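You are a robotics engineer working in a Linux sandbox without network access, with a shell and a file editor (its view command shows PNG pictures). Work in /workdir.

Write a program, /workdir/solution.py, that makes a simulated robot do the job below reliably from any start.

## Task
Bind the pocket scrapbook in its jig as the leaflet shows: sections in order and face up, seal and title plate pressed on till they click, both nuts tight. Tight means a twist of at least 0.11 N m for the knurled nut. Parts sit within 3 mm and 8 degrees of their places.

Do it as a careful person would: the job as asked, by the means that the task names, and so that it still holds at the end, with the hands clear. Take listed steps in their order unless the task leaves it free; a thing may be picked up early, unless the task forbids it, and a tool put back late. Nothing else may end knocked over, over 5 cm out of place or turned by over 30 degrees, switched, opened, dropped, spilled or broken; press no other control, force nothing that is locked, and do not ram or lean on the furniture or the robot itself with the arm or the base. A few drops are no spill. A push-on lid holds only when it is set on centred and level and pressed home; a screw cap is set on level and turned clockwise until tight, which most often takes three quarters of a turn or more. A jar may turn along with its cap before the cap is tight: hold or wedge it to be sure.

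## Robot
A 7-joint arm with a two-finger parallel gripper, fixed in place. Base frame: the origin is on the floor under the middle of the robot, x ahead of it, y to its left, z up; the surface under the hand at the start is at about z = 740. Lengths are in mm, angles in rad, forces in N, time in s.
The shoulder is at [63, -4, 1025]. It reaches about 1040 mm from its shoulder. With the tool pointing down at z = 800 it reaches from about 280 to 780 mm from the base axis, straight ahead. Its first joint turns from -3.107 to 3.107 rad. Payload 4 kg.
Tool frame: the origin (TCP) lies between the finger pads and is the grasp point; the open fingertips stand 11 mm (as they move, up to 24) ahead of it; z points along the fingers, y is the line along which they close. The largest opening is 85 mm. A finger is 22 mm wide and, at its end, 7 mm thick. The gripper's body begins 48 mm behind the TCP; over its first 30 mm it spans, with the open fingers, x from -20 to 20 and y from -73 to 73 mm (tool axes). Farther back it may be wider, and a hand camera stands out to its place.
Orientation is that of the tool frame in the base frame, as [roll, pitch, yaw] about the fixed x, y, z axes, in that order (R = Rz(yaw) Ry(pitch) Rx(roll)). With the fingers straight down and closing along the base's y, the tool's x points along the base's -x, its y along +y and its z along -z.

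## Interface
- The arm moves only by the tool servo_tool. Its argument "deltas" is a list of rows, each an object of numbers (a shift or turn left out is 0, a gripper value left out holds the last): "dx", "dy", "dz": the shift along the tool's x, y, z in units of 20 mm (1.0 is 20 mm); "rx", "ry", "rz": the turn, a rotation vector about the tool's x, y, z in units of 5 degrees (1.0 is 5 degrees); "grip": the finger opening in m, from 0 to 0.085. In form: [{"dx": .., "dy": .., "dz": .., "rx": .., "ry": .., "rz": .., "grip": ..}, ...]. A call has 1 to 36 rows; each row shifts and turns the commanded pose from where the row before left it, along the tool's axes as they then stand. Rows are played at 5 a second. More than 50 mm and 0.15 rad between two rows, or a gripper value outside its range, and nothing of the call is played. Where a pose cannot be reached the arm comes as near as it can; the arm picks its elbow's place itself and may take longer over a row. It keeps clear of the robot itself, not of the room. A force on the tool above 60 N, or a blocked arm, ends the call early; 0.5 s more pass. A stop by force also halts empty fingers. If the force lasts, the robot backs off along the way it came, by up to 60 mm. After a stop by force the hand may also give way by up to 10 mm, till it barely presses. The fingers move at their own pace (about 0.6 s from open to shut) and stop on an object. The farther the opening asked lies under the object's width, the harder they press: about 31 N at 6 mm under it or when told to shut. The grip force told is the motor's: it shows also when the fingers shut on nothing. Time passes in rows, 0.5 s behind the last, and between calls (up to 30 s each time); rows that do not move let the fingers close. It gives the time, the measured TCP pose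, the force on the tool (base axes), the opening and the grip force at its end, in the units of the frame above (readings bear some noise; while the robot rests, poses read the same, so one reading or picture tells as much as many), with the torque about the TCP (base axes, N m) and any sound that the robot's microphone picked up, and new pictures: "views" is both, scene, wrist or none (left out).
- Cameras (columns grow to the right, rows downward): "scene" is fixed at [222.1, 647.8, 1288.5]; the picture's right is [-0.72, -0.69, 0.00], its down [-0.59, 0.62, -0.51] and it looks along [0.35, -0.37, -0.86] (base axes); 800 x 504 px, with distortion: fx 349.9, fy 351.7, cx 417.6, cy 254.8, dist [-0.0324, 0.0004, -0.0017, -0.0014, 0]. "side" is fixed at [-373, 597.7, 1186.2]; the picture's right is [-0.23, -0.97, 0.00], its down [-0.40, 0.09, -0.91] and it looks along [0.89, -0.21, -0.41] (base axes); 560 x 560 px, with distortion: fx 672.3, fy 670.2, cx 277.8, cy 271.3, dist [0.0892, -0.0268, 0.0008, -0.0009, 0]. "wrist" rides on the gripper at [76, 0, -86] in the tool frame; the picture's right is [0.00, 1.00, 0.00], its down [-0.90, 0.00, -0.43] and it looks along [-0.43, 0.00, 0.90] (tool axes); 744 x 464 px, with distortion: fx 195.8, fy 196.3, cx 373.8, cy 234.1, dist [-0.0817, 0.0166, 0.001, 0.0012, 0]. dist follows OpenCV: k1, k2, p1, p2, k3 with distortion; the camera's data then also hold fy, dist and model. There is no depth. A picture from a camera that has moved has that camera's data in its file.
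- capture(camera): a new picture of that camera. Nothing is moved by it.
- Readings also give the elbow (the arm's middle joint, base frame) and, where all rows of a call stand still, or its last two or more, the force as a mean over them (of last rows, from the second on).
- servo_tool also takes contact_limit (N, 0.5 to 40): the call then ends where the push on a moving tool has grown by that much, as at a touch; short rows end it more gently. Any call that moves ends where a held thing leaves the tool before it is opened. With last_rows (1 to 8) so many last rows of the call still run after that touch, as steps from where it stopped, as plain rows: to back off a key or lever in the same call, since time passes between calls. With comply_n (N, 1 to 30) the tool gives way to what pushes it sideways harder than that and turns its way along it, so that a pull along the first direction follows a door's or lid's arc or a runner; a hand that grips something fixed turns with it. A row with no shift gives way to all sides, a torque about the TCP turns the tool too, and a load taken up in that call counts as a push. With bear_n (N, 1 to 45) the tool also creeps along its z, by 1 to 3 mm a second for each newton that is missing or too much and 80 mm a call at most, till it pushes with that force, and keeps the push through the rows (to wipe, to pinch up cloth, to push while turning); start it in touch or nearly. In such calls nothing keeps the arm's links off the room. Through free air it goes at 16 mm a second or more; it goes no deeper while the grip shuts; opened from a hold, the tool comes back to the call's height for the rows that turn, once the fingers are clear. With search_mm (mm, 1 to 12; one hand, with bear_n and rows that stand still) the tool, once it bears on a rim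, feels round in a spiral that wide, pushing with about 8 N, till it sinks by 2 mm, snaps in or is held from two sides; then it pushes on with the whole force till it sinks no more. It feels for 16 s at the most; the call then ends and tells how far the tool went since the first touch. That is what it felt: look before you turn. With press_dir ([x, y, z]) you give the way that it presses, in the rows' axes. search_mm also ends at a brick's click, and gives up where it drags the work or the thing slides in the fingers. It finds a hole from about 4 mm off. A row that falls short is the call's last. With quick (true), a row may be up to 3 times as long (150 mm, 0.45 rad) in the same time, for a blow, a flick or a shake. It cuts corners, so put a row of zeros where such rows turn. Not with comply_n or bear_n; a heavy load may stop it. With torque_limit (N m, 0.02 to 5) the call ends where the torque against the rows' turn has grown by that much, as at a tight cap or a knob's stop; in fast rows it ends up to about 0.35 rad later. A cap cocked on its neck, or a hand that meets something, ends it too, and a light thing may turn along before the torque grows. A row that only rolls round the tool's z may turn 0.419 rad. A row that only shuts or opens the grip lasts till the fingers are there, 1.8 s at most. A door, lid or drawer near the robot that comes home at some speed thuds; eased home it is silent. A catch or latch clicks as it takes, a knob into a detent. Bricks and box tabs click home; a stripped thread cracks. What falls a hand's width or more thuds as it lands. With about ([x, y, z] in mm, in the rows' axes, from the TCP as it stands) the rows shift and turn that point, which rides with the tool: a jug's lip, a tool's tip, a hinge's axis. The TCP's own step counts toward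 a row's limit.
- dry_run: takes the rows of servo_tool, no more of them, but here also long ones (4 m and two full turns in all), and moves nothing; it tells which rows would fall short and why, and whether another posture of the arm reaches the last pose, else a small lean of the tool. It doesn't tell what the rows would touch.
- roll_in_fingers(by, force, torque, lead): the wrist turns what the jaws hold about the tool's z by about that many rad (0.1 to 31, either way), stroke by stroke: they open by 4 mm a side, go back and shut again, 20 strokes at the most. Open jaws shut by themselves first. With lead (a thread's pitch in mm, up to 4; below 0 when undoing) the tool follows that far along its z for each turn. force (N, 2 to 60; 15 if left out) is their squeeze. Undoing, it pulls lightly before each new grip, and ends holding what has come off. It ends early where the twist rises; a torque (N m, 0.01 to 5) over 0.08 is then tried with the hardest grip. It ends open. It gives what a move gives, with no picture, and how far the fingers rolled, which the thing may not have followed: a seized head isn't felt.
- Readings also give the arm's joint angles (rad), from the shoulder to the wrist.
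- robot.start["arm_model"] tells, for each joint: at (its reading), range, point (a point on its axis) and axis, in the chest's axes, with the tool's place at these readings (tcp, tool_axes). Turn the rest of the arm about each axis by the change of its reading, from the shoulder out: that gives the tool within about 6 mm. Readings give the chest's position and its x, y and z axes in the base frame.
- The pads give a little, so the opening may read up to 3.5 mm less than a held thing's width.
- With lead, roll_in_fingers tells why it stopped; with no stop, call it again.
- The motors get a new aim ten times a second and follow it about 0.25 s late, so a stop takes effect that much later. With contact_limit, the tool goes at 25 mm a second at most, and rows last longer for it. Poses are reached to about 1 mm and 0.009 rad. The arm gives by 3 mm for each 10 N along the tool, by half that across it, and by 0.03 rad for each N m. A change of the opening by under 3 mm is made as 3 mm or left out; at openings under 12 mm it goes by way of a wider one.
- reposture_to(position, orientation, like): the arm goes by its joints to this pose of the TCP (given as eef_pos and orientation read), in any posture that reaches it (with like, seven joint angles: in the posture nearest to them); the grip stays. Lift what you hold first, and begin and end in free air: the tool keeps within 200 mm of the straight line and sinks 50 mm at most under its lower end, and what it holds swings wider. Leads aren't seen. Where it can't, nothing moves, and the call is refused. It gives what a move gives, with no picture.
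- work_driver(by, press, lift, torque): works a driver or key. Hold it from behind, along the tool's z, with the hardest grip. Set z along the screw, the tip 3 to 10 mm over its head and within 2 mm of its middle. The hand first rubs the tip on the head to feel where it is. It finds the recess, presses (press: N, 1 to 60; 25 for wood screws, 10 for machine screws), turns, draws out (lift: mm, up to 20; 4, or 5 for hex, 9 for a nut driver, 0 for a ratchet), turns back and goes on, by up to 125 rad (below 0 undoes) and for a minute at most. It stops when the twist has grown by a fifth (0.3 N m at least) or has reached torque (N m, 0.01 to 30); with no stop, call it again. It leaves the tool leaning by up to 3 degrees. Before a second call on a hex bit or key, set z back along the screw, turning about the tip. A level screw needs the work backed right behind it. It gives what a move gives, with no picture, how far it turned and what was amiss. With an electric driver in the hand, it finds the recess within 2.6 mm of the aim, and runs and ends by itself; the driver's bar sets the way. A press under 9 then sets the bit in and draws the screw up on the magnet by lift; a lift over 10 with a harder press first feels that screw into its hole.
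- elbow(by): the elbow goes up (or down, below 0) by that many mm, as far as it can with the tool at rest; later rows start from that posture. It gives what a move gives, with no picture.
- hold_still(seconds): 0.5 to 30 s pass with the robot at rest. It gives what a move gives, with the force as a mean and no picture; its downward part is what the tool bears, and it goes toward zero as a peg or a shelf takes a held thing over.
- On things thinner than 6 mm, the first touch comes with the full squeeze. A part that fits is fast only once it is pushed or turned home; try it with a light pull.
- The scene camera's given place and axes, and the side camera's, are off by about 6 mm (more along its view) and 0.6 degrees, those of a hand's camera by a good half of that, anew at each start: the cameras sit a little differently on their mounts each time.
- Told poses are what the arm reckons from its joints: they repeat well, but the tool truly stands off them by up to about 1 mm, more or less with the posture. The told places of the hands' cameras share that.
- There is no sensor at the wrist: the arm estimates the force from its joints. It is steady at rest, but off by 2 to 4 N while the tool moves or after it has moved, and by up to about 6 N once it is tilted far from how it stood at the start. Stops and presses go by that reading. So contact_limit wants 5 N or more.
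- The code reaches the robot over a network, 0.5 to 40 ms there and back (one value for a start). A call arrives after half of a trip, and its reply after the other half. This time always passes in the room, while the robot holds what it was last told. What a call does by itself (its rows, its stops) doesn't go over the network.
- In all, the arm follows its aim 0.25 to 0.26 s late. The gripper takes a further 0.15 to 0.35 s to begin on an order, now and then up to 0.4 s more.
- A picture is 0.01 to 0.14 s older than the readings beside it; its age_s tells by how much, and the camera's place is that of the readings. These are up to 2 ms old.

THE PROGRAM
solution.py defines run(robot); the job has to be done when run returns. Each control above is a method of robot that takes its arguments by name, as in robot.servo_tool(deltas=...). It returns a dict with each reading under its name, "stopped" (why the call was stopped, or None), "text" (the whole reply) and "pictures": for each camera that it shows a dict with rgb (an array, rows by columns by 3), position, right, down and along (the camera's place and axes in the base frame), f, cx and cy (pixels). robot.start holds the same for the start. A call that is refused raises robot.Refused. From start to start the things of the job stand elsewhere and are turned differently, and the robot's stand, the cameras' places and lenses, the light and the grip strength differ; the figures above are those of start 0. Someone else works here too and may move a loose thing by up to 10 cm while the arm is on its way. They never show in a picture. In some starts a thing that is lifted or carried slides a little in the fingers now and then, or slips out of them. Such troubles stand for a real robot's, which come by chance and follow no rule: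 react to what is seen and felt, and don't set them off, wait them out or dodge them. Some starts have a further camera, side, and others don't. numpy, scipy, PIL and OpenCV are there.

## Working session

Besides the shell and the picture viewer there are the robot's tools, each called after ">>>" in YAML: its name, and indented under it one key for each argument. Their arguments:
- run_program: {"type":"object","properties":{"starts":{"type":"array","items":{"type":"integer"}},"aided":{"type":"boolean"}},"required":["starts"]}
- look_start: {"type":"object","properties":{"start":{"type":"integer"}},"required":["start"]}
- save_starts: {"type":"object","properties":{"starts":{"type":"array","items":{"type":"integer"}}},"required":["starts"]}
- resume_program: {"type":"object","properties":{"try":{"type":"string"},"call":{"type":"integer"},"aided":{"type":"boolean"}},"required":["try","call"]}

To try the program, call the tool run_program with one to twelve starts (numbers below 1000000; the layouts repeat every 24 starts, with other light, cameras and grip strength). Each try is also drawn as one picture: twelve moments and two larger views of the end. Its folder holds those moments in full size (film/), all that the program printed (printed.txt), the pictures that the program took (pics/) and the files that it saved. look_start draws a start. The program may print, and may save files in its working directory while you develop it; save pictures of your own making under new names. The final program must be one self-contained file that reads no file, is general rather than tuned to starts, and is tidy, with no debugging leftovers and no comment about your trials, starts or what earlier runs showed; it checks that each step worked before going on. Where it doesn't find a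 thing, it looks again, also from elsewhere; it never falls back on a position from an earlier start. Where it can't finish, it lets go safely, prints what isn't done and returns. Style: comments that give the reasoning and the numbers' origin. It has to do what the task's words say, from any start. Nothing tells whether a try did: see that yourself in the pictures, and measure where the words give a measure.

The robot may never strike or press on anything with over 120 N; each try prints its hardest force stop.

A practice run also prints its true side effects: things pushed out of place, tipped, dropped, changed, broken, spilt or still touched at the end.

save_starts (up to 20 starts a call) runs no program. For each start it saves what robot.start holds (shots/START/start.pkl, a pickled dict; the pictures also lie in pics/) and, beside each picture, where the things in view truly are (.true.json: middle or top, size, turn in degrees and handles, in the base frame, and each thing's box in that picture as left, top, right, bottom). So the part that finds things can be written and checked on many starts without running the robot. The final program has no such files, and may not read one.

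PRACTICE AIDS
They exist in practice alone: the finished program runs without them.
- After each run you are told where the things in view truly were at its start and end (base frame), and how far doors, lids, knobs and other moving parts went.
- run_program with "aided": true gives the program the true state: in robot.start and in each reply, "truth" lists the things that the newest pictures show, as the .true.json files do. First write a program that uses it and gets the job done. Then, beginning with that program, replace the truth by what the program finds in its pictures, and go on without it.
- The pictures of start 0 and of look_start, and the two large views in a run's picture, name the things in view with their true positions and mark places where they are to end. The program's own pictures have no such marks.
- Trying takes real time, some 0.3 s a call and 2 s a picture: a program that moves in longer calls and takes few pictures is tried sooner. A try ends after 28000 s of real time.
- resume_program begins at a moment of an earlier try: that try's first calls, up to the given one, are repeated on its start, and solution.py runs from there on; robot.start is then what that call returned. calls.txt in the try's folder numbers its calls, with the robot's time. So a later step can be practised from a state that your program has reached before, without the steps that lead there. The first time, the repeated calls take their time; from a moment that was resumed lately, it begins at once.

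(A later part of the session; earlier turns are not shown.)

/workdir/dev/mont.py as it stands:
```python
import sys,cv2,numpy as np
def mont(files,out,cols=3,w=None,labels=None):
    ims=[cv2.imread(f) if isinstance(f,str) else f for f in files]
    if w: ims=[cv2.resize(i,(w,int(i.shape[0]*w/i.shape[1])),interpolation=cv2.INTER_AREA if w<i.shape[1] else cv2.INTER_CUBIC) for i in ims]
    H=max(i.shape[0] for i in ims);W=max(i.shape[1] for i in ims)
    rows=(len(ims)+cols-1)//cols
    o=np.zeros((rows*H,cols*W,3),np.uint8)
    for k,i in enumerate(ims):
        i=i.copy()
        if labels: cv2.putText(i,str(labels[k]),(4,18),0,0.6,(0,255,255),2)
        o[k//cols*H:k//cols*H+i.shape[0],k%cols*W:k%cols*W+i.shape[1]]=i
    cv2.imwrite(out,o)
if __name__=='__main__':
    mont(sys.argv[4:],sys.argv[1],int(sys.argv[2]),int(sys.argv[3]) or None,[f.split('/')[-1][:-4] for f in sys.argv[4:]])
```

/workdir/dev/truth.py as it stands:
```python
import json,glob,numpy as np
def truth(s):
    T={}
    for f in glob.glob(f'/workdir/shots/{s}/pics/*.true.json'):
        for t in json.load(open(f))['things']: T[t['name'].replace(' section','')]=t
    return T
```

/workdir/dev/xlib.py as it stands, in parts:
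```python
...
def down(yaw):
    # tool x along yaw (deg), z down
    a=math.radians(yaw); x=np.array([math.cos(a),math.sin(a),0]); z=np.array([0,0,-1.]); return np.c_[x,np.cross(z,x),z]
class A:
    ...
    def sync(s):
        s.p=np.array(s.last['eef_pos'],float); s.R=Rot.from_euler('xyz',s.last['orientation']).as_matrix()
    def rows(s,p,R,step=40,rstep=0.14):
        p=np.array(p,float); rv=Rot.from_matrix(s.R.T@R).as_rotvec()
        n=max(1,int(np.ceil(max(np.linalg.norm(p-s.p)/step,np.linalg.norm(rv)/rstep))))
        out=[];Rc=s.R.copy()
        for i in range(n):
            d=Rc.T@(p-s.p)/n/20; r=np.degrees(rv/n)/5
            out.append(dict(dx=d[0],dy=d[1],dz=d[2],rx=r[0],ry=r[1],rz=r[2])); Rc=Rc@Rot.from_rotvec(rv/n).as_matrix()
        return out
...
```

>>> run_program:
  starts: [0]
  aided: true

```text
start 0: the program ran to its end; ended at 134 s after 138 calls; force stops 0; side effects: none; picture: runs/007_start0/film.png
truly, at the start (base frame, mm): binding jig middle [425.0, 470.0, 751.0], turned 0.0 degrees; back cover middle [269.0, 339.0, 783.0], turned -3.0 degrees; road map section middle [617.0, 479.0, 753.0], turned 1.0 degrees; marbled section middle [93.0, 348.0, 753.0], turned -2.0 degrees; ledger section middle [625.0, 340.0, 753.0], turned 5.0 degrees; bus ticket section middle [276.0, 479.0, 753.0], turned -4.0 degrees; postage section middle [705.0, 484.0, 753.0], turned 1.0 degrees; music section middle [181.0, 344.0, 753.0], turned -2.0 degrees; blue patterned section middle [529.0, 474.0, 753.0], turned 5.0 degrees; moth section middle [100.0, 488.0, 753.0], turned -4.0 degrees; dictionary section middle [713.0, 345.0, 753.0], turned 1.0 degrees; shell section middle [188.0, 484.0, 753.0], turned -2.0 degrees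; front cover middle [537.0, 335.0, 753.0], turned 3.0 degrees; brass spine strip middle [409.0, 598.0, 752.0], turned 82.0 degrees; bee seal medallion middle [380.0, 349.0, 754.0], turned 5.0 degrees; title plate middle [443.0, 355.0, 753.0], turned 5.0 degrees
truly, at the end (base frame, mm): binding jig middle [425.0, 470.0, 751.0], turned 0.0 degrees; back cover middle [269.0, 339.0, 783.0], turned -3.0 degrees; road map section middle [617.0, 479.0, 753.0], turned 1.0 degrees; marbled section middle [93.0, 348.0, 753.0], turned -2.0 degrees; ledger section middle [625.0, 340.0, 753.0], turned 5.0 degrees; bus ticket section middle [276.0, 479.0, 753.0], turned -4.0 degrees; postage section middle [705.0, 484.0, 753.0], turned 1.0 degrees; music section middle [181.0, 344.0, 753.0], turned -2.0 degrees; blue patterned section middle [529.0, 474.0, 753.0], turned 5.0 degrees; moth section middle [100.0, 488.0, 753.0], turned -4.0 degrees; dictionary section middle [713.0, 345.0, 753.0], turned 1.0 degrees; shell section middle [188.0, 484.0, 753.0], turned -2.0 degrees; front cover middle [537.0, 335.0, 753.0], turned 3.0 degrees; brass spine strip middle [409.0, 598.0, 752.0], turned 82.0 degrees; bee seal medallion middle [380.0, 349.0, 754.0], turned 5.0 degrees; title plate middle [443.0, 355.0, 753.0], turned 5.0 degrees
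go [425 470 880] -> [424.8, 470.2, 879.8] rerr [0.21 0.23 0.1 ] F [0.0, -0.6, 0.3] op 85.1 0.1 stop None t 4.0
rz 0.1:-0.23 0.2:-0.23 0.3:0.29 0.4:0.29 0.5:0.29 0.6:0.29 0.7:0.29 0.8:0.80 0.9:0.80 1.0:0.80 1.1:0.80 1.2:0.80 1.3:1.32 1.4:1.32 1.3:1.32 1.2:1.32 1.1:1.32 1.0:0.80 0.9:0.80 0.8:0.80 0.7:0.80 0.6:0.80 0.5:0.29 0.4:0.29 0.3:0.29 0.2:0.29 0.1:0.29 0.0:-0.17
rz 1.0:0.80 0.0:0.00 1.0:0.92 0.0:0.00 2.0:1.78 0.0:-0.17 2.0:1.78 0.0:-0.17 5.0:4.70 0.0:-0.06 5.0:4.93 0.0:-0.11 0.7:0.40 0.0:-0.11
dy 0.2:(0.3,0.3,0.2) 0.4:(0.2,0.4,0.3) 0.6:(0.2,0.4,0.3) 0.8:(0.2,1.2,-0.0) 1.0:(0.2,1.2,-0.0) 1.2:(0.2,1.2,0.1) 1.4:(0.2,1.2,-0.0) 1.6:(0.2,1.2,0.1) 1.8:(0.0,2.4,-0.1) 2.0:(0.0,2.4,-0.1) 2.2:(0.0,2.4,-0.0) 2.4:(0.0,2.4,-0.1) 2.6:(0.0,2.4,-0.0) 2.8:(-0.1,3.2,-0.0) 2.6:(-0.1,3.2,-0.0) 2.4:(-0.0,2.2,-0.1) 2.2:(-0.1,2.3,-0.0) 2.0:(-0.1,2.3,-0.1) 1.8:(-0.1,2.3,-0.1) 1.6:(-0.1,2.3,-0.1) 1.4:(0.0,1.3,-0.0) 1.2:(-0.1,1.4,0.1) 1.0:(-0.0,1.5,-0.0) 0.8:(-0.0,1.5,-0.0) 0.6:(-0.0,1.5,-0.0) 0.4:(0.4,0.0,0.2) 0.2:(0.4,0.2,0.2) 0.0:(0.4,0.2,0.2)
dy 3.0:(-0.1,3.2,-0.0) 0.0:(0.3,-0.1,-0.3) 3.0:(0.0,3.3,-0.0) 0.0:(0.5,-0.3,-0.3) -3.0:(-0.0,-2.4,-0.1) 0.0:(-0.3,-0.5,0.0) -3.0:(0.1,-2.9,0.0) 0.0:(-0.4,0.6,0.1) 10.0:(0.1,10.0,0.4) 0.0:(0.3,0.2,-0.2) 10.0:(0.4,10.1,-0.2) 0.0:(-0.6,0.4,0.1) 1.5:(-0.2,1.6,-0.0) 0.0:(0.2,0.1,-0.3)
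dx 0.2:(0.2,0.2,-0.2) 0.4:(0.2,0.2,-0.2) 0.6:(0.2,0.2,-0.2) 0.8:(1.0,0.5,-0.1) 1.0:(1.0,0.5,-0.2) 1.2:(1.0,0.5,-0.2) 1.4:(1.0,0.5,-0.2) 1.6:(1.0,0.5,-0.2) 1.8:(2.0,0.6,-0.4) 2.0:(2.0,0.6,-0.4) 2.2:(2.0,0.6,-0.4) 2.4:(2.0,0.6,-0.4) 2.6:(2.0,0.6,-0.4) 2.8:(3.0,0.8,0.0) 2.6:(3.0,0.6,-0.1) 2.4:(2.0,0.6,-0.2) 2.2:(2.0,0.6,-0.1) 2.0:(1.9,0.7,-0.1) 1.8:(1.9,0.7,-0.1) 1.6:(1.9,0.7,-0.1) 1.4:(0.9,0.3,-0.3) 1.2:(0.9,0.3,-0.1) 1.0:(0.9,0.3,-0.2) 0.8:(0.9,0.3,-0.2) 0.6:(0.9,0.3,-0.2) 0.4:(0.1,0.4,-0.4) 0.2:(0.1,0.4,-0.3) 0.0:(0.1,0.4,-0.3)
dx 3.0:(2.7,0.6,-0.6) 0.0:(-0.3,0.1,-0.6) 3.0:(2.5,0.2,0.1) 0.0:(0.2,0.1,0.2) -3.0:(-3.0,0.1,-0.9) 0.0:(-0.1,0.1,-0.4) -3.0:(-3.0,0.4,-0.0) 0.0:(0.3,0.4,-0.1) 10.0:(9.6,-0.1,0.2) 0.0:(-0.6,0.0,-0.5) 10.0:(9.9,0.4,-0.3) 0.0:(-0.4,-0.0,-0.2) 1.5:(1.3,0.1,-0.3) 0.0:(0.3,0.2,-0.3)
dz 1.0:(0.1,0.2,0.8) 2.0:(0.2,0.1,1.8) 3.0:(0.1,-0.1,3.0) 4.0:(0.1,0.2,4.1) 5.0:(-0.0,0.2,5.0) 6.0:(-0.0,0.3,6.2) 7.0:(-0.0,0.2,7.1) 8.0:(-0.2,0.0,8.2) 9.0:(0.0,0.1,9.3) 10.0:(0.0,0.1,9.3) 0.0:(-0.1,0.1,-0.3)
```

```bash
cd /workdir
cat dev/xlib.py > solution.py; cat >> solution.py <<'E'
def run(robot):
    a=A(robot); log=[]
    T={t['name']:t for t in robot.start['truth']}
    def shot(tag,p,R,grip=None):
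        a.sync(); rows=a.rows(p,R)+[{'dx':0}]*2
        if grip is not None: rows[0]['grip']=grip/1000; rows+=[{'dx':0}]*2
        while rows:
            a.last=L=robot.servo_tool(deltas=[{k:float(v) for k,v in r.items()} for r in rows[:36]],**({'views':'wrist'} if len(rows)<=36 else {})); rows=rows[36:]
        for t in L.get('truth',[]): T[t['name']]=t
        P=L['pictures']['wrist']; a.sync()
        import cv2
        cv2.imwrite(f'v{len(log):02d}.png',P['rgb'][...,::-1])
        d={k:(v.tolist() if hasattr(v,'tolist') else v) for k,v in P.items() if k!='rgb'}
        d.update(tag=tag,eef=L['eef_pos'],ori=L['orientation'],opening=L['opening'],q=L['joint angles'],err=float(np.linalg.norm(a.p-p)))
        json.dump(d,open(f'v{len(log):02d}.json','w')); log.append(d)
    az=lambda p: math.degrees(math.atan2(p[1],p[0]-60))
    def turn(p,y):
        a.sync(); cur=math.degrees(math.atan2(a.R[1,0],a.R[0,0])); rel=(cur-az(a.p)+180)%360-180
        if abs(rel)>100:
            a.last=robot.servo_tool(deltas=[{'rz':rel/5/2/8}]*8)
    turn(a.p,0)
    shot('first',a.p,down(az(a.p)),0)
    j=T['binding jig']; J=np.array(j['centre'][:2]+[0.]); y=j['yaw']
    if math.sin(math.radians(az(J)-y))<0: y+=180
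    ex=np.array([math.cos(math.radians(y)),math.sin(math.radians(y)),0]); ey=np.array([-ex[1],ex[0],0]); Z=np.array([0,0,1.])
    shot('high',J-ey*60+Z*960,down(y+90))
    for d in (-90,-30,30,90): shot('cal',J+Z*865,down(az(J)+d))
    def lim(p):
        r=p[:2]-[60,0]; n=np.linalg.norm(r); m=math.sqrt(720**2-(p[2]+309.5-1025)**2)
        if n>m: p[:2]=np.array([60,0])+r*m/n
        return p
    shot('right',lim(J+ex*215-ey*110+Z*900),down(y+90))
    shot('right2',lim(J+ex*215+ey*10+Z*900),down(y+90))
    shot('left',lim(J-ex*240-ey*110+Z*900),down(y+90))
    shot('left2',lim(J-ex*400+ey*20+Z*930),down(y+90))
    b=T['back cover']; shot('back',lim(np.array(b['centre'][:2]+[875.])-ey*30),down(y+90),85)
    for n in ('music section','blue patterned section','front cover'):
        t=T[n]; shot(n,lim(np.array(t['centre'][:2]+[850.])-ey*20),down(t['yaw']+90),70)
    t=T['brass spine strip']; shot('strip',lim(np.array(t['centre'][:2]+[850.])-ey*60),down(y+90),40)
    t=T['title plate']; shot('tray',lim(np.array(t['centre'][:2]+[850.])-ey*40-ex*30),down(y+90),50)
    json.dump(T,open('truth.json','w'))
E
```

```text
(no output)
```

>>> run_program:
  starts: [0,1,2,3,4,5,6,7,8,9,10,11]
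  aided: true

```text
start 0: the program ran to its end; ended at 45 s after 17 calls; force stops 0; side effects: none; picture: runs/008_start0/film.png
truly, at the start (base frame, mm): binding jig middle [425.0, 470.0, 751.0], turned 0.0 degrees; back cover middle [269.0, 339.0, 783.0], turned -3.0 degrees; road map section middle [617.0, 479.0, 753.0], turned 1.0 degrees; marbled section middle [93.0, 348.0, 753.0], turned -2.0 degrees; ledger section middle [625.0, 340.0, 753.0], turned 5.0 degrees; bus ticket section middle [276.0, 479.0, 753.0], turned -4.0 degrees; postage section middle [705.0, 484.0, 753.0], turned 1.0 degrees; music section middle [181.0, 344.0, 753.0], turned -2.0 degrees; blue patterned section middle [529.0, 474.0, 753.0], turned 5.0 degrees; moth section middle [100.0, 488.0, 753.0], turned -4.0 degrees; dictionary section middle [713.0, 345.0, 753.0], turned 1.0 degrees; shell section middle [188.0, 484.0, 753.0], turned -2.0 degrees; front cover middle [537.0, 335.0, 753.0], turned 3.0 degrees; brass spine strip middle [409.0, 598.0, 752.0], turned 82.0 degrees; bee seal medallion middle [380.0, 349.0, 754.0], turned 5.0 degrees; title plate middle [443.0, 355.0, 753.0], turned 5.0 degrees
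truly, at the end (base frame, mm): binding jig middle [425.0, 470.0, 751.0], turned 0.0 degrees; back cover middle [269.0, 339.0, 783.0], turned -3.0 degrees; road map section middle [617.0, 479.0, 753.0], turned 1.0 degrees; marbled section middle [93.0, 348.0, 753.0], turned -2.0 degrees; ledger section middle [625.0, 340.0, 753.0], turned 5.0 degrees; bus ticket section middle [276.0, 479.0, 753.0], turned -4.0 degrees; postage section middle [705.0, 484.0, 753.0], turned 1.0 degrees; music section middle [181.0, 344.0, 753.0], turned -2.0 degrees; blue patterned section middle [529.0, 474.0, 753.0], turned 5.0 degrees; moth section middle [100.0, 488.0, 753.0], turned -4.0 degrees; dictionary section middle [713.0, 345.0, 753.0], turned 1.0 degrees; shell section middle [188.0, 484.0, 753.0], turned -2.0 degrees; front cover middle [537.0, 335.0, 753.0], turned 3.0 degrees; brass spine strip middle [409.0, 598.0, 752.0], turned 82.0 degrees; bee seal medallion middle [380.0, 349.0, 754.0], turned 5.0 degrees; title plate middle [443.0, 355.0, 753.0], turned 5.0 degrees

start 1: the program ran to its end; ended at 44 s after 17 calls; force stops 0; side effects: none; picture: runs/008_start1/film.png
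truly, at the start (base frame, mm): binding jig middle [425.0, 470.0, 751.0], turned 0.0 degrees; back cover middle [299.0, 362.0, 780.0], turned 68.0 degrees; road map section middle [634.0, 502.0, 753.0], turned -1.0 degrees; marbled section middle [121.0, 389.0, 753.0], turned -4.0 degrees; ledger section middle [638.0, 362.0, 753.0], turned 3.0 degrees; bus ticket section middle [309.0, 513.0, 753.0], turned -6.0 degrees; postage section middle [722.0, 504.0, 753.0], turned -1.0 degrees; music section middle [209.0, 381.0, 753.0], turned -4.0 degrees; blue patterned section middle [546.0, 500.0, 753.0], turned 3.0 degrees; moth section middle [134.0, 529.0, 753.0], turned -6.0 degrees; dictionary section middle [726.0, 364.0, 753.0], turned -1.0 degrees; shell section middle [222.0, 521.0, 753.0], turned -4.0 degrees; front cover middle [550.0, 360.0, 753.0], turned 1.0 degrees; brass spine strip middle [422.0, 596.0, 752.0], turned 87.0 degrees; bee seal medallion middle [406.0, 315.0, 754.0], turned -10.0 degrees; title plate middle [469.0, 304.0, 753.0], turned -10.0 degrees
truly, at the end (base frame, mm): binding jig middle [425.0, 470.0, 751.0], turned 0.0 degrees; back cover middle [299.0, 362.0, 780.0], turned 68.0 degrees; road map section middle [634.0, 502.0, 753.0], turned -1.0 degrees; marbled section middle [121.0, 389.0, 753.0], turned -4.0 degrees; ledger section middle [638.0, 362.0, 753.0], turned 3.0 degrees; bus ticket section middle [309.0, 513.0, 753.0], turned -6.0 degrees; postage section middle [722.0, 504.0, 753.0], turned -1.0 degrees; music section middle [209.0, 381.0, 753.0], turned -4.0 degrees; blue patterned section middle [546.0, 500.0, 753.0], turned 3.0 degrees; moth section middle [134.0, 529.0, 753.0], turned -6.0 degrees; dictionary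 section middle [726.0, 364.0, 753.0], turned -1.0 degrees; shell section middle [222.0, 521.0, 753.0], turned -4.0 degrees; front cover middle [550.0, 360.0, 753.0], turned 1.0 degrees; brass spine strip middle [422.0, 596.0, 752.0], turned 87.0 degrees; bee seal medallion middle [406.0, 315.0, 754.0], turned -10.0 degrees; title plate middle [469.0, 304.0, 753.0], turned -10.0 degrees

start 2: the program ran to its end; ended at 45 s after 17 calls; force stops 0; side effects: none; picture: runs/008_start2/film.png
truly, at the start (base frame, mm): binding jig middle [425.0, 470.0, 751.0], turned 0.0 degrees; back cover middle [272.0, 334.0, 783.0], turned 172.0 degrees; road map section middle [628.0, 544.0, 753.0], turned 14.0 degrees; marbled section middle [71.0, 354.0, 753.0], turned -7.0 degrees; ledger section middle [667.0, 410.0, 753.0], turned 18.0 degrees; bus ticket section middle [265.0, 468.0, 753.0], turned -9.0 degrees; postage section middle [713.0, 569.0, 753.0], turned 14.0 degrees; music section middle [158.0, 342.0, 753.0], turned -7.0 degrees; blue patterned section middle [544.0, 520.0, 753.0], turned 18.0 degrees; moth section middle [90.0, 492.0, 753.0], turned -9.0 degrees; dictionary section middle [752.0, 434.0, 753.0], turned 14.0 degrees; shell section middle [177.0, 480.0, 753.0], turned -7.0 degrees; front cover middle [582.0, 386.0, 753.0], turned 16.0 degrees; brass spine strip middle [392.0, 591.0, 752.0], turned 102.0 degrees; bee seal medallion middle [396.0, 309.0, 754.0], turned -13.0 degrees; title plate middle [459.0, 295.0, 753.0], turned -13.0 degrees
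truly, at the end (base frame, mm): binding jig middle [425.0, 470.0, 751.0], turned 0.0 degrees; back cover middle [272.0, 334.0, 783.0], turned 172.0 degrees; road map section middle [628.0, 544.0, 753.0], turned 14.0 degrees; marbled section middle [71.0, 354.0, 753.0], turned -7.0 degrees; ledger section middle [667.0, 410.0, 753.0], turned 18.0 degrees; bus ticket section middle [265.0, 468.0, 753.0], turned -9.0 degrees; postage section middle [713.0, 569.0, 753.0], turned 14.0 degrees; music section middle [158.0, 342.0, 753.0], turned -7.0 degrees; blue patterned section middle [544.0, 520.0, 753.0], turned 18.0 degrees; moth section middle [90.0, 492.0, 753.0], turned -9.0 degrees; dictionary section middle [752.0, 434.0, 753.0], turned 14.0 degrees; shell section middle [177.0, 480.0, 753.0], turned -7.0 degrees; front cover middle [582.0, 386.0, 753.0], turned 16.0 degrees; brass spine strip middle [392.0, 591.0, 752.0], turned 102.0 degrees; bee seal medallion middle [396.0, 309.0, 754.0], turned -13.0 degrees; title plate middle [459.0, 295.0, 753.0], turned -13.0 degrees

start 3: the program ran to its end; ended at 42 s after 16 calls; force stops 0; side effects: none; picture: runs/008_start3/film.png
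truly, at the start (base frame, mm): binding jig middle [385.0, -492.0, 751.0], turned -135.0 degrees; back cover middle [636.0, -208.0, 777.0], turned 87.0 degrees; road map section middle [239.0, -677.0, 753.0], turned -149.0 degrees; marbled section middle [553.0, -252.0, 753.0], turned -130.0 degrees; ledger section middle [162.0, -560.0, 753.0], turned -145.0 degrees; bus ticket section middle [545.0, -477.0, 753.0], turned -132.0 degrees; postage section middle [166.0, -725.0, 753.0], turned -149.0 degrees; music section middle [496.0, -319.0, 753.0], turned -130.0 degrees; blue patterned section middle [313.0, -628.0, 753.0], turned -145.0 degrees; moth section middle [660.0, -343.0, 753.0], turned -132.0 degrees; dictionary section middle [89.0, -608.0, 753.0], turned -149.0 degrees; shell section middle [602.0, -410.0, 753.0], turned -130.0 degrees; front cover middle [235.0, -511.0, 753.0], turned -147.0 degrees; brass spine strip middle [470.0, -574.0, 752.0], turned -35.0 degrees; bee seal medallion middle [321.0, -340.0, 754.0], turned -155.0 degrees; title plate middle [263.0, -367.0, 753.0], turned -155.0 degrees
truly, at the end (base frame, mm): binding jig middle [385.0, -492.0, 751.0], turned -135.0 degrees; back cover middle [636.0, -208.0, 777.0], turned 87.0 degrees; road map section middle [239.0, -677.0, 753.0], turned -149.0 degrees; marbled section middle [553.0, -252.0, 753.0], turned -130.0 degrees; ledger section middle [162.0, -560.0, 753.0], turned -145.0 degrees; bus ticket section middle [545.0, -477.0, 753.0], turned -132.0 degrees; postage section middle [166.0, -725.0, 753.0], turned -149.0 degrees; music section middle [496.0, -319.0, 753.0], turned -130.0 degrees; blue patterned section middle [313.0, -628.0, 753.0], turned -145.0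 degrees; moth section middle [660.0, -343.0, 753.0], turned -132.0 degrees; dictionary section middle [89.0, -608.0, 753.0], turned -149.0 degrees; shell section middle [602.0, -410.0, 753.0], turned -130.0 degrees; front cover middle [235.0, -511.0, 753.0], turned -147.0 degrees; brass spine strip middle [470.0, -574.0, 752.0], turned -35.0 degrees; bee seal medallion middle [321.0, -340.0, 754.0], turned -155.0 degrees; title plate middle [263.0, -367.0, 753.0], turned -155.0 degrees

start 4: the program ran to its end; ended at 45 s after 17 calls; force stops 0; side effects: none; picture: runs/008_start4/film.png
truly, at the start (base frame, mm): binding jig middle [470.0, -375.0, 751.0], turned -90.0 degrees; back cover middle [369.0, -242.0, 783.0], turned -98.0 degrees; road map section middle [541.0, -617.0, 753.0], turned -95.0 degrees; marbled section middle [393.0, -68.0, 753.0], turned -97.0 degrees; ledger section middle [401.0, -610.0, 753.0], turned -91.0 degrees; bus ticket section middle [507.0, -261.0, 753.0], turned -99.0 degrees; postage section middle [537.0, -705.0, 753.0], turned -95.0 degrees; music section middle [381.0, -155.0, 753.0], turned -97.0 degrees; blue patterned section middle [545.0, -529.0, 753.0], turned -91.0 degrees; moth section middle [531.0, -87.0, 753.0], turned -99.0 degrees; dictionary section middle [397.0, -698.0, 753.0], turned -95.0 degrees; shell section middle [519.0, -174.0, 753.0], turned -97.0 degrees; front cover middle [405.0, -522.0, 753.0], turned -93.0 degrees; brass spine strip middle [634.0, -390.0, 752.0], turned -9.0 degrees; bee seal medallion middle [336.0, -377.0, 754.0], turned -99.0 degrees; title plate middle [326.0, -440.0, 753.0], turned -99.0 degrees
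truly, at the end (base frame, mm): binding jig middle [470.0, -375.0, 751.0], turned -90.0 degrees; back cover middle [369.0, -242.0, 783.0], turned -98.0 degrees; road map section middle [541.0, -617.0, 753.0], turned -95.0 degrees; marbled section middle [393.0, -68.0, 753.0], turned -97.0 degrees; ledger section middle [401.0, -610.0, 753.0], turned -91.0 degrees; bus ticket section middle [507.0, -261.0, 753.0], turned -99.0 degrees; postage section middle [537.0, -705.0, 753.0], turned -95.0 degrees; music section middle [381.0, -155.0, 753.0], turned -97.0 degrees; blue patterned section middle [545.0, -529.0, 753.0], turned -91.0 degrees; moth section middle [531.0, -87.0, 753.0], turned -99.0 degrees; dictionary section middle [397.0, -698.0, 753.0], turned -95.0 degrees; shell section middle [519.0, -174.0, 753.0], turned -97.0 degrees; front cover middle [405.0, -522.0, 753.0], turned -93.0 degrees; brass spine strip middle [634.0, -390.0, 752.0], turned -9.0 degrees; bee seal medallion middle [336.0, -377.0, 754.0], turned -99.0 degrees; title plate middle [326.0, -440.0, 753.0], turned -99.0 degrees

start 5: the program ran to its end; ended at 48 s after 17 calls; force stops 0; side effects: none; picture: runs/008_start5/film.png
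truly, at the start (base frame, mm): binding jig middle [387.0, 446.0, 751.0], turned 2.0 degrees; back cover middle [390.0, 611.0, 784.0], turned -89.0 degrees; road map section middle [621.0, 478.0, 753.0], turned -6.0 degrees; marbled section middle [30.0, 371.0, 753.0], turned 5.0 degrees; ledger section middle [612.0, 338.0, 753.0], turned -2.0 degrees; bus ticket section middle [197.0, 522.0, 753.0], turned 3.0 degrees; postage section middle [709.0, 472.0, 753.0], turned -6.0 degrees; music section middle [118.0, 377.0, 753.0], turned 5.0 degrees; blue patterned section middle [533.0, 484.0, 753.0], turned -2.0 degrees; moth section middle [21.0, 511.0, 753.0], turned 3.0 degrees; dictionary section middle [699.0, 332.0, 753.0], turned -6.0 degrees; shell section middle [109.0, 516.0, 753.0], turned 5.0 degrees; front cover middle [524.0, 344.0, 753.0], turned -4.0 degrees; brass spine strip middle [450.0, 619.0, 752.0], turned 88.0 degrees; bee seal medallion middle [318.0, 285.0, 754.0], turned -2.0 degrees; title plate middle [382.0, 283.0, 753.0], turned -2.0 degrees
truly, at the end (base frame, mm): binding jig middle [387.0, 446.0, 751.0], turned 2.0 degrees; back cover middle [390.0, 611.0, 784.0], turned -89.0 degrees; road map section middle [621.0, 478.0, 753.0], turned -6.0 degrees; marbled section middle [30.0, 371.0, 753.0], turned 5.0 degrees; ledger section middle [612.0, 338.0, 753.0], turned -2.0 degrees; bus ticket section middle [197.0, 522.0, 753.0], turned 3.0 degrees; postage section middle [709.0, 472.0, 753.0], turned -6.0 degrees; music section middle [118.0, 377.0, 753.0], turned 5.0 degrees; blue patterned section middle [533.0, 484.0, 753.0], turned -2.0 degrees; moth section middle [21.0, 511.0, 753.0], turned 3.0 degrees; dictionary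 section middle [699.0, 332.0, 753.0], turned -6.0 degrees; shell section middle [109.0, 516.0, 753.0], turned 5.0 degrees; front cover middle [524.0, 344.0, 753.0], turned -4.0 degrees; brass spine strip middle [450.0, 619.0, 752.0], turned 88.0 degrees; bee seal medallion middle [318.0, 285.0, 754.0], turned -2.0 degrees; title plate middle [382.0, 283.0, 753.0], turned -2.0 degrees

start 6: the program ran to its end; ended at 44 s after 17 calls; force stops 0; side effects: none; picture: runs/008_start6/film.png
truly, at the start (base frame, mm): binding jig middle [425.0, 470.0, 751.0], turned 0.0 degrees; back cover middle [261.0, 325.0, 783.0], turned -17.0 degrees; road map section middle [630.0, 484.0, 753.0], turned -7.0 degrees; marbled section middle [93.0, 377.0, 753.0], turned -16.0 degrees; ledger section middle [618.0, 344.0, 753.0], turned -3.0 degrees; bus ticket section middle [302.0, 459.0, 753.0], turned -18.0 degrees; postage section middle [717.0, 476.0, 753.0], turned -7.0 degrees; music section middle [177.0, 351.0, 753.0], turned -16.0 degrees; blue patterned section middle [542.0, 491.0, 753.0], turned -3.0 degrees; moth section middle [134.0, 511.0, 753.0], turned -18.0 degrees; dictionary section middle [706.0, 337.0, 753.0], turned -7.0 degrees; shell section middle [218.0, 485.0, 753.0], turned -16.0 degrees; front cover middle [531.0, 351.0, 753.0], turned -5.0 degrees; brass spine strip middle [420.0, 594.0, 752.0], turned 76.0 degrees; bee seal medallion middle [390.0, 292.0, 754.0], turned 14.0 degrees; title plate middle [453.0, 308.0, 753.0], turned 14.0 degrees
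truly, at the end (base frame, mm): binding jig middle [425.0, 470.0, 751.0], turned 0.0 degrees; back cover middle [261.0, 325.0, 783.0], turned -17.0 degrees; road map section middle [630.0, 484.0, 753.0], turned -7.0 degrees; marbled section middle [93.0, 377.0, 753.0], turned -16.0 degrees; ledger section middle [618.0, 344.0, 753.0], turned -3.0 degrees; bus ticket section middle [302.0, 459.0, 753.0], turned -18.0 degrees; postage section middle [717.0, 476.0, 753.0], turned -7.0 degrees; music section middle [177.0, 351.0, 753.0], turned -16.0 degrees; blue patterned section middle [542.0, 491.0, 753.0], turned -3.0 degrees; moth section middle [134.0, 511.0, 753.0], turned -18.0 degrees; dictionary section middle [706.0, 337.0, 753.0], turned -7.0 degrees; shell section middle [218.0, 485.0, 753.0], turned -16.0 degrees; front cover middle [531.0, 351.0, 753.0], turned -5.0 degrees; brass spine strip middle [420.0, 594.0, 752.0], turned 76.0 degrees; bee seal medallion middle [390.0, 292.0, 754.0], turned 14.0 degrees; title plate middle [453.0, 308.0, 753.0], turned 14.0 degrees

start 7: the program ran to its end; ended at 44 s after 17 calls; force stops 0; side effects: none; picture: runs/008_start7/film.png
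truly, at the start (base frame, mm): binding jig middle [361.0, 525.0, 751.0], turned 6.0 degrees; back cover middle [-43.0, 523.0, 774.0], turned 102.0 degrees; road map section middle [604.0, 518.0, 753.0], turned 1.0 degrees; marbled section middle [37.0, 395.0, 753.0], turned -3.0 degrees; ledger section middle [612.0, 379.0, 753.0], turned 5.0 degrees; bus ticket section middle [223.0, 522.0, 753.0], turned -5.0 degrees; postage section middle [691.0, 523.0, 753.0], turned 1.0 degrees; music section middle [125.0, 389.0, 753.0], turned -3.0 degrees; blue patterned section middle [516.0, 513.0, 753.0], turned 5.0 degrees; moth section middle [47.0, 535.0, 753.0], turned -5.0 degrees; dictionary section middle [699.0, 384.0, 753.0], turned 1.0 degrees; shell section middle [135.0, 528.0, 753.0], turned -3.0 degrees; front cover middle [524.0, 374.0, 753.0], turned 3.0 degrees; brass spine strip middle [377.0, 655.0, 752.0], turned 94.0 degrees; bee seal medallion middle [358.0, 350.0, 754.0], turned 9.0 degrees; title plate middle [421.0, 361.0, 753.0], turned 9.0 degrees
truly, at the end (base frame, mm): binding jig middle [361.0, 525.0, 751.0], turned 6.0 degrees; back cover middle [-43.0, 523.0, 774.0], turned 102.0 degrees; road map section middle [604.0, 518.0, 753.0], turned 1.0 degrees; marbled section middle [37.0, 395.0, 753.0], turned -3.0 degrees; ledger section middle [612.0, 379.0, 753.0], turned 5.0 degrees; bus ticket section middle [223.0, 522.0, 753.0], turned -5.0 degrees; postage section middle [691.0, 523.0, 753.0], turned 1.0 degrees; music section middle [125.0, 389.0, 753.0], turned -3.0 degrees; blue patterned section middle [516.0, 513.0, 753.0], turned 5.0 degrees; moth section middle [47.0, 535.0, 753.0], turned -5.0 degrees; dictionary section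 middle [699.0, 384.0, 753.0], turned 1.0 degrees; shell section middle [135.0, 528.0, 753.0], turned -3.0 degrees; front cover middle [524.0, 374.0, 753.0], turned 3.0 degrees; brass spine strip middle [377.0, 655.0, 752.0], turned 94.0 degrees; bee seal medallion middle [358.0, 350.0, 754.0], turned 9.0 degrees; title plate middle [421.0, 361.0, 753.0], turned 9.0 degrees

start 8: the program ran to its end; ended at 43 s after 17 calls; force stops 0; side effects: none; picture: runs/008_start8/film.png
truly, at the start (base frame, mm): binding jig middle [366.0, 510.0, 751.0], turned 179.0 degrees; back cover middle [188.0, 412.0, 781.0], turned -5.0 degrees; road map section middle [571.0, 563.0, 753.0], turned 4.0 degrees; marbled section middle [38.0, 414.0, 753.0], turned -7.0 degrees; ledger section middle [585.0, 424.0, 753.0], turned 8.0 degrees; bus ticket section middle [232.0, 527.0, 753.0], turned -9.0 degrees; postage section middle [659.0, 572.0, 753.0], turned 4.0 degrees; music section middle [125.0, 401.0, 753.0], turned -7.0 degrees; blue patterned section middle [484.0, 555.0, 753.0], turned 8.0 degrees; moth section middle [58.0, 553.0, 753.0], turned -9.0 degrees; dictionary section middle [673.0, 433.0, 753.0], turned 4.0 degrees; shell section middle [145.0, 540.0, 753.0], turned -7.0 degrees; front cover middle [498.0, 415.0, 753.0], turned 6.0 degrees; brass spine strip middle [365.0, 642.0, 752.0], turned 70.0 degrees; bee seal medallion middle [314.0, 358.0, 754.0], turned 8.0 degrees; title plate middle [378.0, 368.0, 753.0], turned 8.0 degrees
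truly, at the end (base frame, mm): binding jig middle [366.0, 510.0, 751.0], turned 179.0 degrees; back cover middle [188.0, 412.0, 781.0], turned -5.0 degrees; road map section middle [571.0, 563.0, 753.0], turned 4.0 degrees; marbled section middle [38.0, 414.0, 753.0], turned -7.0 degrees; ledger section middle [585.0, 424.0, 753.0], turned 8.0 degrees; bus ticket section middle [232.0, 527.0, 753.0], turned -9.0 degrees; postage section middle [659.0, 572.0, 753.0], turned 4.0 degrees; music section middle [125.0, 401.0, 753.0], turned -7.0 degrees; blue patterned section middle [484.0, 555.0, 753.0], turned 8.0 degrees; moth section middle [58.0, 553.0, 753.0], turned -9.0 degrees; dictionary section middle [673.0, 433.0, 753.0], turned 4.0 degrees; shell section middle [145.0, 540.0, 753.0], turned -7.0 degrees; front cover middle [498.0, 415.0, 753.0], turned 6.0 degrees; brass spine strip middle [365.0, 642.0, 752.0], turned 70.0 degrees; bee seal medallion middle [314.0, 358.0, 754.0], turned 8.0 degrees; title plate middle [378.0, 368.0, 753.0], turned 8.0 degrees

start 9: the program ran to its end; ended at 44 s after 16 calls; force stops 0; side effects: none; picture: runs/008_start9/film.png
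truly, at the start (base frame, mm): binding jig middle [225.0, 570.0, 751.0], turned 0.0 degrees; back cover middle [65.0, 493.0, 783.0], turned -178.0 degrees; road map section middle [495.0, 581.0, 753.0], turned -11.0 degrees; marbled section middle [-89.0, 482.0, 753.0], turned -1.0 degrees; ledger section middle [472.0, 443.0, 753.0], turned -7.0 degrees; bus ticket section middle [92.0, 615.0, 753.0], turned -3.0 degrees; postage section middle [582.0, 567.0, 753.0], turned -11.0 degrees; music section middle [-1.0, 478.0, 753.0], turned -1.0 degrees; blue patterned section middle [408.0, 595.0, 753.0], turned -7.0 degrees; moth section middle [-83.0, 621.0, 753.0], turned -3.0 degrees; dictionary section middle [559.0, 429.0, 753.0], turned -11.0 degrees; shell section middle [4.0, 618.0, 753.0], turned -1.0 degrees; front cover middle [385.0, 457.0, 753.0], turned -9.0 degrees; brass spine strip middle [220.0, 727.0, 752.0], turned 81.0 degrees; bee seal medallion middle [225.0, 448.0, 754.0], turned -16.0 degrees; title plate middle [287.0, 430.0, 753.0], turned -16.0 degrees
truly, at the end (base frame, mm): binding jig middle [225.0, 570.0, 751.0], turned 0.0 degrees; back cover middle [65.0, 493.0, 783.0], turned -178.0 degrees; road map section middle [495.0, 581.0, 753.0], turned -11.0 degrees; marbled section middle [-89.0, 482.0, 753.0], turned -1.0 degrees; ledger section middle [472.0, 443.0, 753.0], turned -7.0 degrees; bus ticket section middle [92.0, 615.0, 753.0], turned -3.0 degrees; postage section middle [582.0, 567.0, 753.0], turned -11.0 degrees; music section middle [-1.0, 478.0, 753.0], turned -1.0 degrees; blue patterned section middle [408.0, 595.0, 753.0], turned -7.0 degrees; moth section middle [-83.0, 621.0, 753.0], turned -3.0 degrees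; dictionary section middle [559.0, 429.0, 753.0], turned -11.0 degrees; shell section middle [4.0, 618.0, 753.0], turned -1.0 degrees; front cover middle [385.0, 457.0, 753.0], turned -9.0 degrees; brass spine strip middle [220.0, 727.0, 752.0], turned 81.0 degrees; bee seal medallion middle [225.0, 448.0, 754.0], turned -16.0 degrees; title plate middle [287.0, 430.0, 753.0], turned -16.0 degrees

start 10: the program ran to its end; ended at 44 s after 17 calls; force stops 0; side effects: none; picture: runs/008_start10/film.png
truly, at the start (base frame, mm): binding jig middle [562.0, 244.0, 751.0], turned -45.0 degrees; back cover middle [251.0, 477.0, 772.0], turned 146.0 degrees; road map section middle [753.0, 126.0, 753.0], turned -46.0 degrees; marbled section middle [264.0, 372.0, 753.0], turned -44.0 degrees; ledger section middle [655.0, 26.0, 753.0], turned -42.0 degrees; bus ticket section middle [488.0, 346.0, 753.0], turned -46.0 degrees; postage section middle [815.0, 64.0, 753.0], turned -46.0 degrees; music section middle [327.0, 310.0, 753.0], turned -44.0 degrees; blue patterned section middle [690.0, 187.0, 753.0], turned -42.0 degrees; moth section middle [363.0, 471.0, 753.0], turned -46.0 degrees; dictionary section middle [717.0, -36.0, 753.0], turned -46.0 degrees; shell section middle [426.0, 409.0, 753.0], turned -44.0 degrees; front cover middle [592.0, 87.0, 753.0], turned -44.0 degrees; brass spine strip middle [693.0, 338.0, 752.0], turned 60.0 degrees; bee seal medallion middle [429.0, 176.0, 754.0], turned -37.0 degrees; title plate middle [480.0, 138.0, 753.0], turned -37.0 degrees
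truly, at the end (base frame, mm): binding jig middle [562.0, 244.0, 751.0], turned -45.0 degrees; back cover middle [251.0, 477.0, 772.0], turned 146.0 degrees; road map section middle [753.0, 126.0, 753.0], turned -46.0 degrees; marbled section middle [264.0, 372.0, 753.0], turned -44.0 degrees; ledger section middle [655.0, 26.0, 753.0], turned -42.0 degrees; bus ticket section middle [488.0, 346.0, 753.0], turned -46.0 degrees; postage section middle [815.0, 64.0, 753.0], turned -46.0 degrees; music section middle [327.0, 310.0, 753.0], turned -44.0 degrees; blue patterned section middle [690.0, 187.0, 753.0], turned -42.0 degrees; moth section middle [363.0, 471.0, 753.0], turned -46.0 degrees; dictionary section middle [717.0, -36.0, 753.0], turned -46.0 degrees; shell section middle [426.0, 409.0, 753.0], turned -44.0 degrees; front cover middle [592.0, 87.0, 753.0], turned -44.0 degrees; brass spine strip middle [693.0, 338.0, 752.0], turned 60.0 degrees; bee seal medallion middle [429.0, 176.0, 754.0], turned -37.0 degrees; title plate middle [480.0, 138.0, 753.0], turned -37.0 degrees

start 11: the program ran to its end; ended at 45 s after 16 calls; force stops 0; side effects: none; picture: runs/008_start11/film.png
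truly, at the start (base frame, mm): binding jig middle [403.0, 487.0, 751.0], turned 178.0 degrees; back cover middle [282.0, 304.0, 783.0], turned 152.0 degrees; road map section middle [652.0, 503.0, 753.0], turned 8.0 degrees; marbled section middle [116.0, 315.0, 753.0], turned 2.0 degrees; ledger section middle [675.0, 365.0, 753.0], turned 12.0 degrees; bus ticket section middle [291.0, 457.0, 753.0], turned 0.0 degrees; postage section middle [738.0, 518.0, 753.0], turned 8.0 degrees; music section middle [204.0, 316.0, 753.0], turned 1.0 degrees; blue patterned section middle [565.0, 488.0, 753.0], turned 12.0 degrees; moth section middle [115.0, 455.0, 753.0], turned 0.0 degrees; dictionary section middle [762.0, 380.0, 753.0], turned 8.0 degrees; shell section middle [203.0, 456.0, 753.0], turned 2.0 degrees; front cover middle [588.0, 350.0, 753.0], turned 10.0 degrees; brass spine strip middle [437.0, 617.0, 752.0], turned 86.0 degrees; bee seal medallion middle [379.0, 333.0, 754.0], turned -14.0 degrees; title plate middle [441.0, 317.0, 753.0], turned -14.0 degrees
truly, at the end (base frame, mm): binding jig middle [403.0, 487.0, 751.0], turned 178.0 degrees; back cover middle [282.0, 304.0, 783.0], turned 152.0 degrees; road map section middle [652.0, 503.0, 753.0], turned 8.0 degrees; marbled section middle [116.0, 315.0, 753.0], turned 2.0 degrees; ledger section middle [675.0, 365.0, 753.0], turned 12.0 degrees; bus ticket section middle [291.0, 457.0, 753.0], turned 0.0 degrees; postage section middle [738.0, 518.0, 753.0], turned 8.0 degrees; music section middle [204.0, 316.0, 753.0], turned 1.0 degrees; blue patterned section middle [565.0, 488.0, 753.0], turned 12.0 degrees; moth section middle [115.0, 455.0, 753.0], turned 0.0 degrees; dictionary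 section middle [762.0, 380.0, 753.0], turned 8.0 degrees; shell section middle [203.0, 456.0, 753.0], turned 2.0 degrees; front cover middle [588.0, 350.0, 753.0], turned 10.0 degrees; brass spine strip middle [437.0, 617.0, 752.0], turned 86.0 degrees; bee seal medallion middle [379.0, 333.0, 754.0], turned -14.0 degrees; title plate middle [441.0, 317.0, 753.0], turned -14.0 degrees
```

```bash
cd /workdir
ls runs/008_start3 | tr '\n' ' '
```

```text
calls.txt film film.png pics printed.txt solution.py truth.json v00.json v00.png v01.json v01.png v02.json v02.png v03.json v03.png v04.json v04.png v05.json v05.png v06.json v06.png v07.json v07.png v08.json v08.png v09.json v09.png v10.json v10.png v11.json v11.png v12.json v12.png v13.json v13.png v14.json v14.png v15.json v15.png 
```

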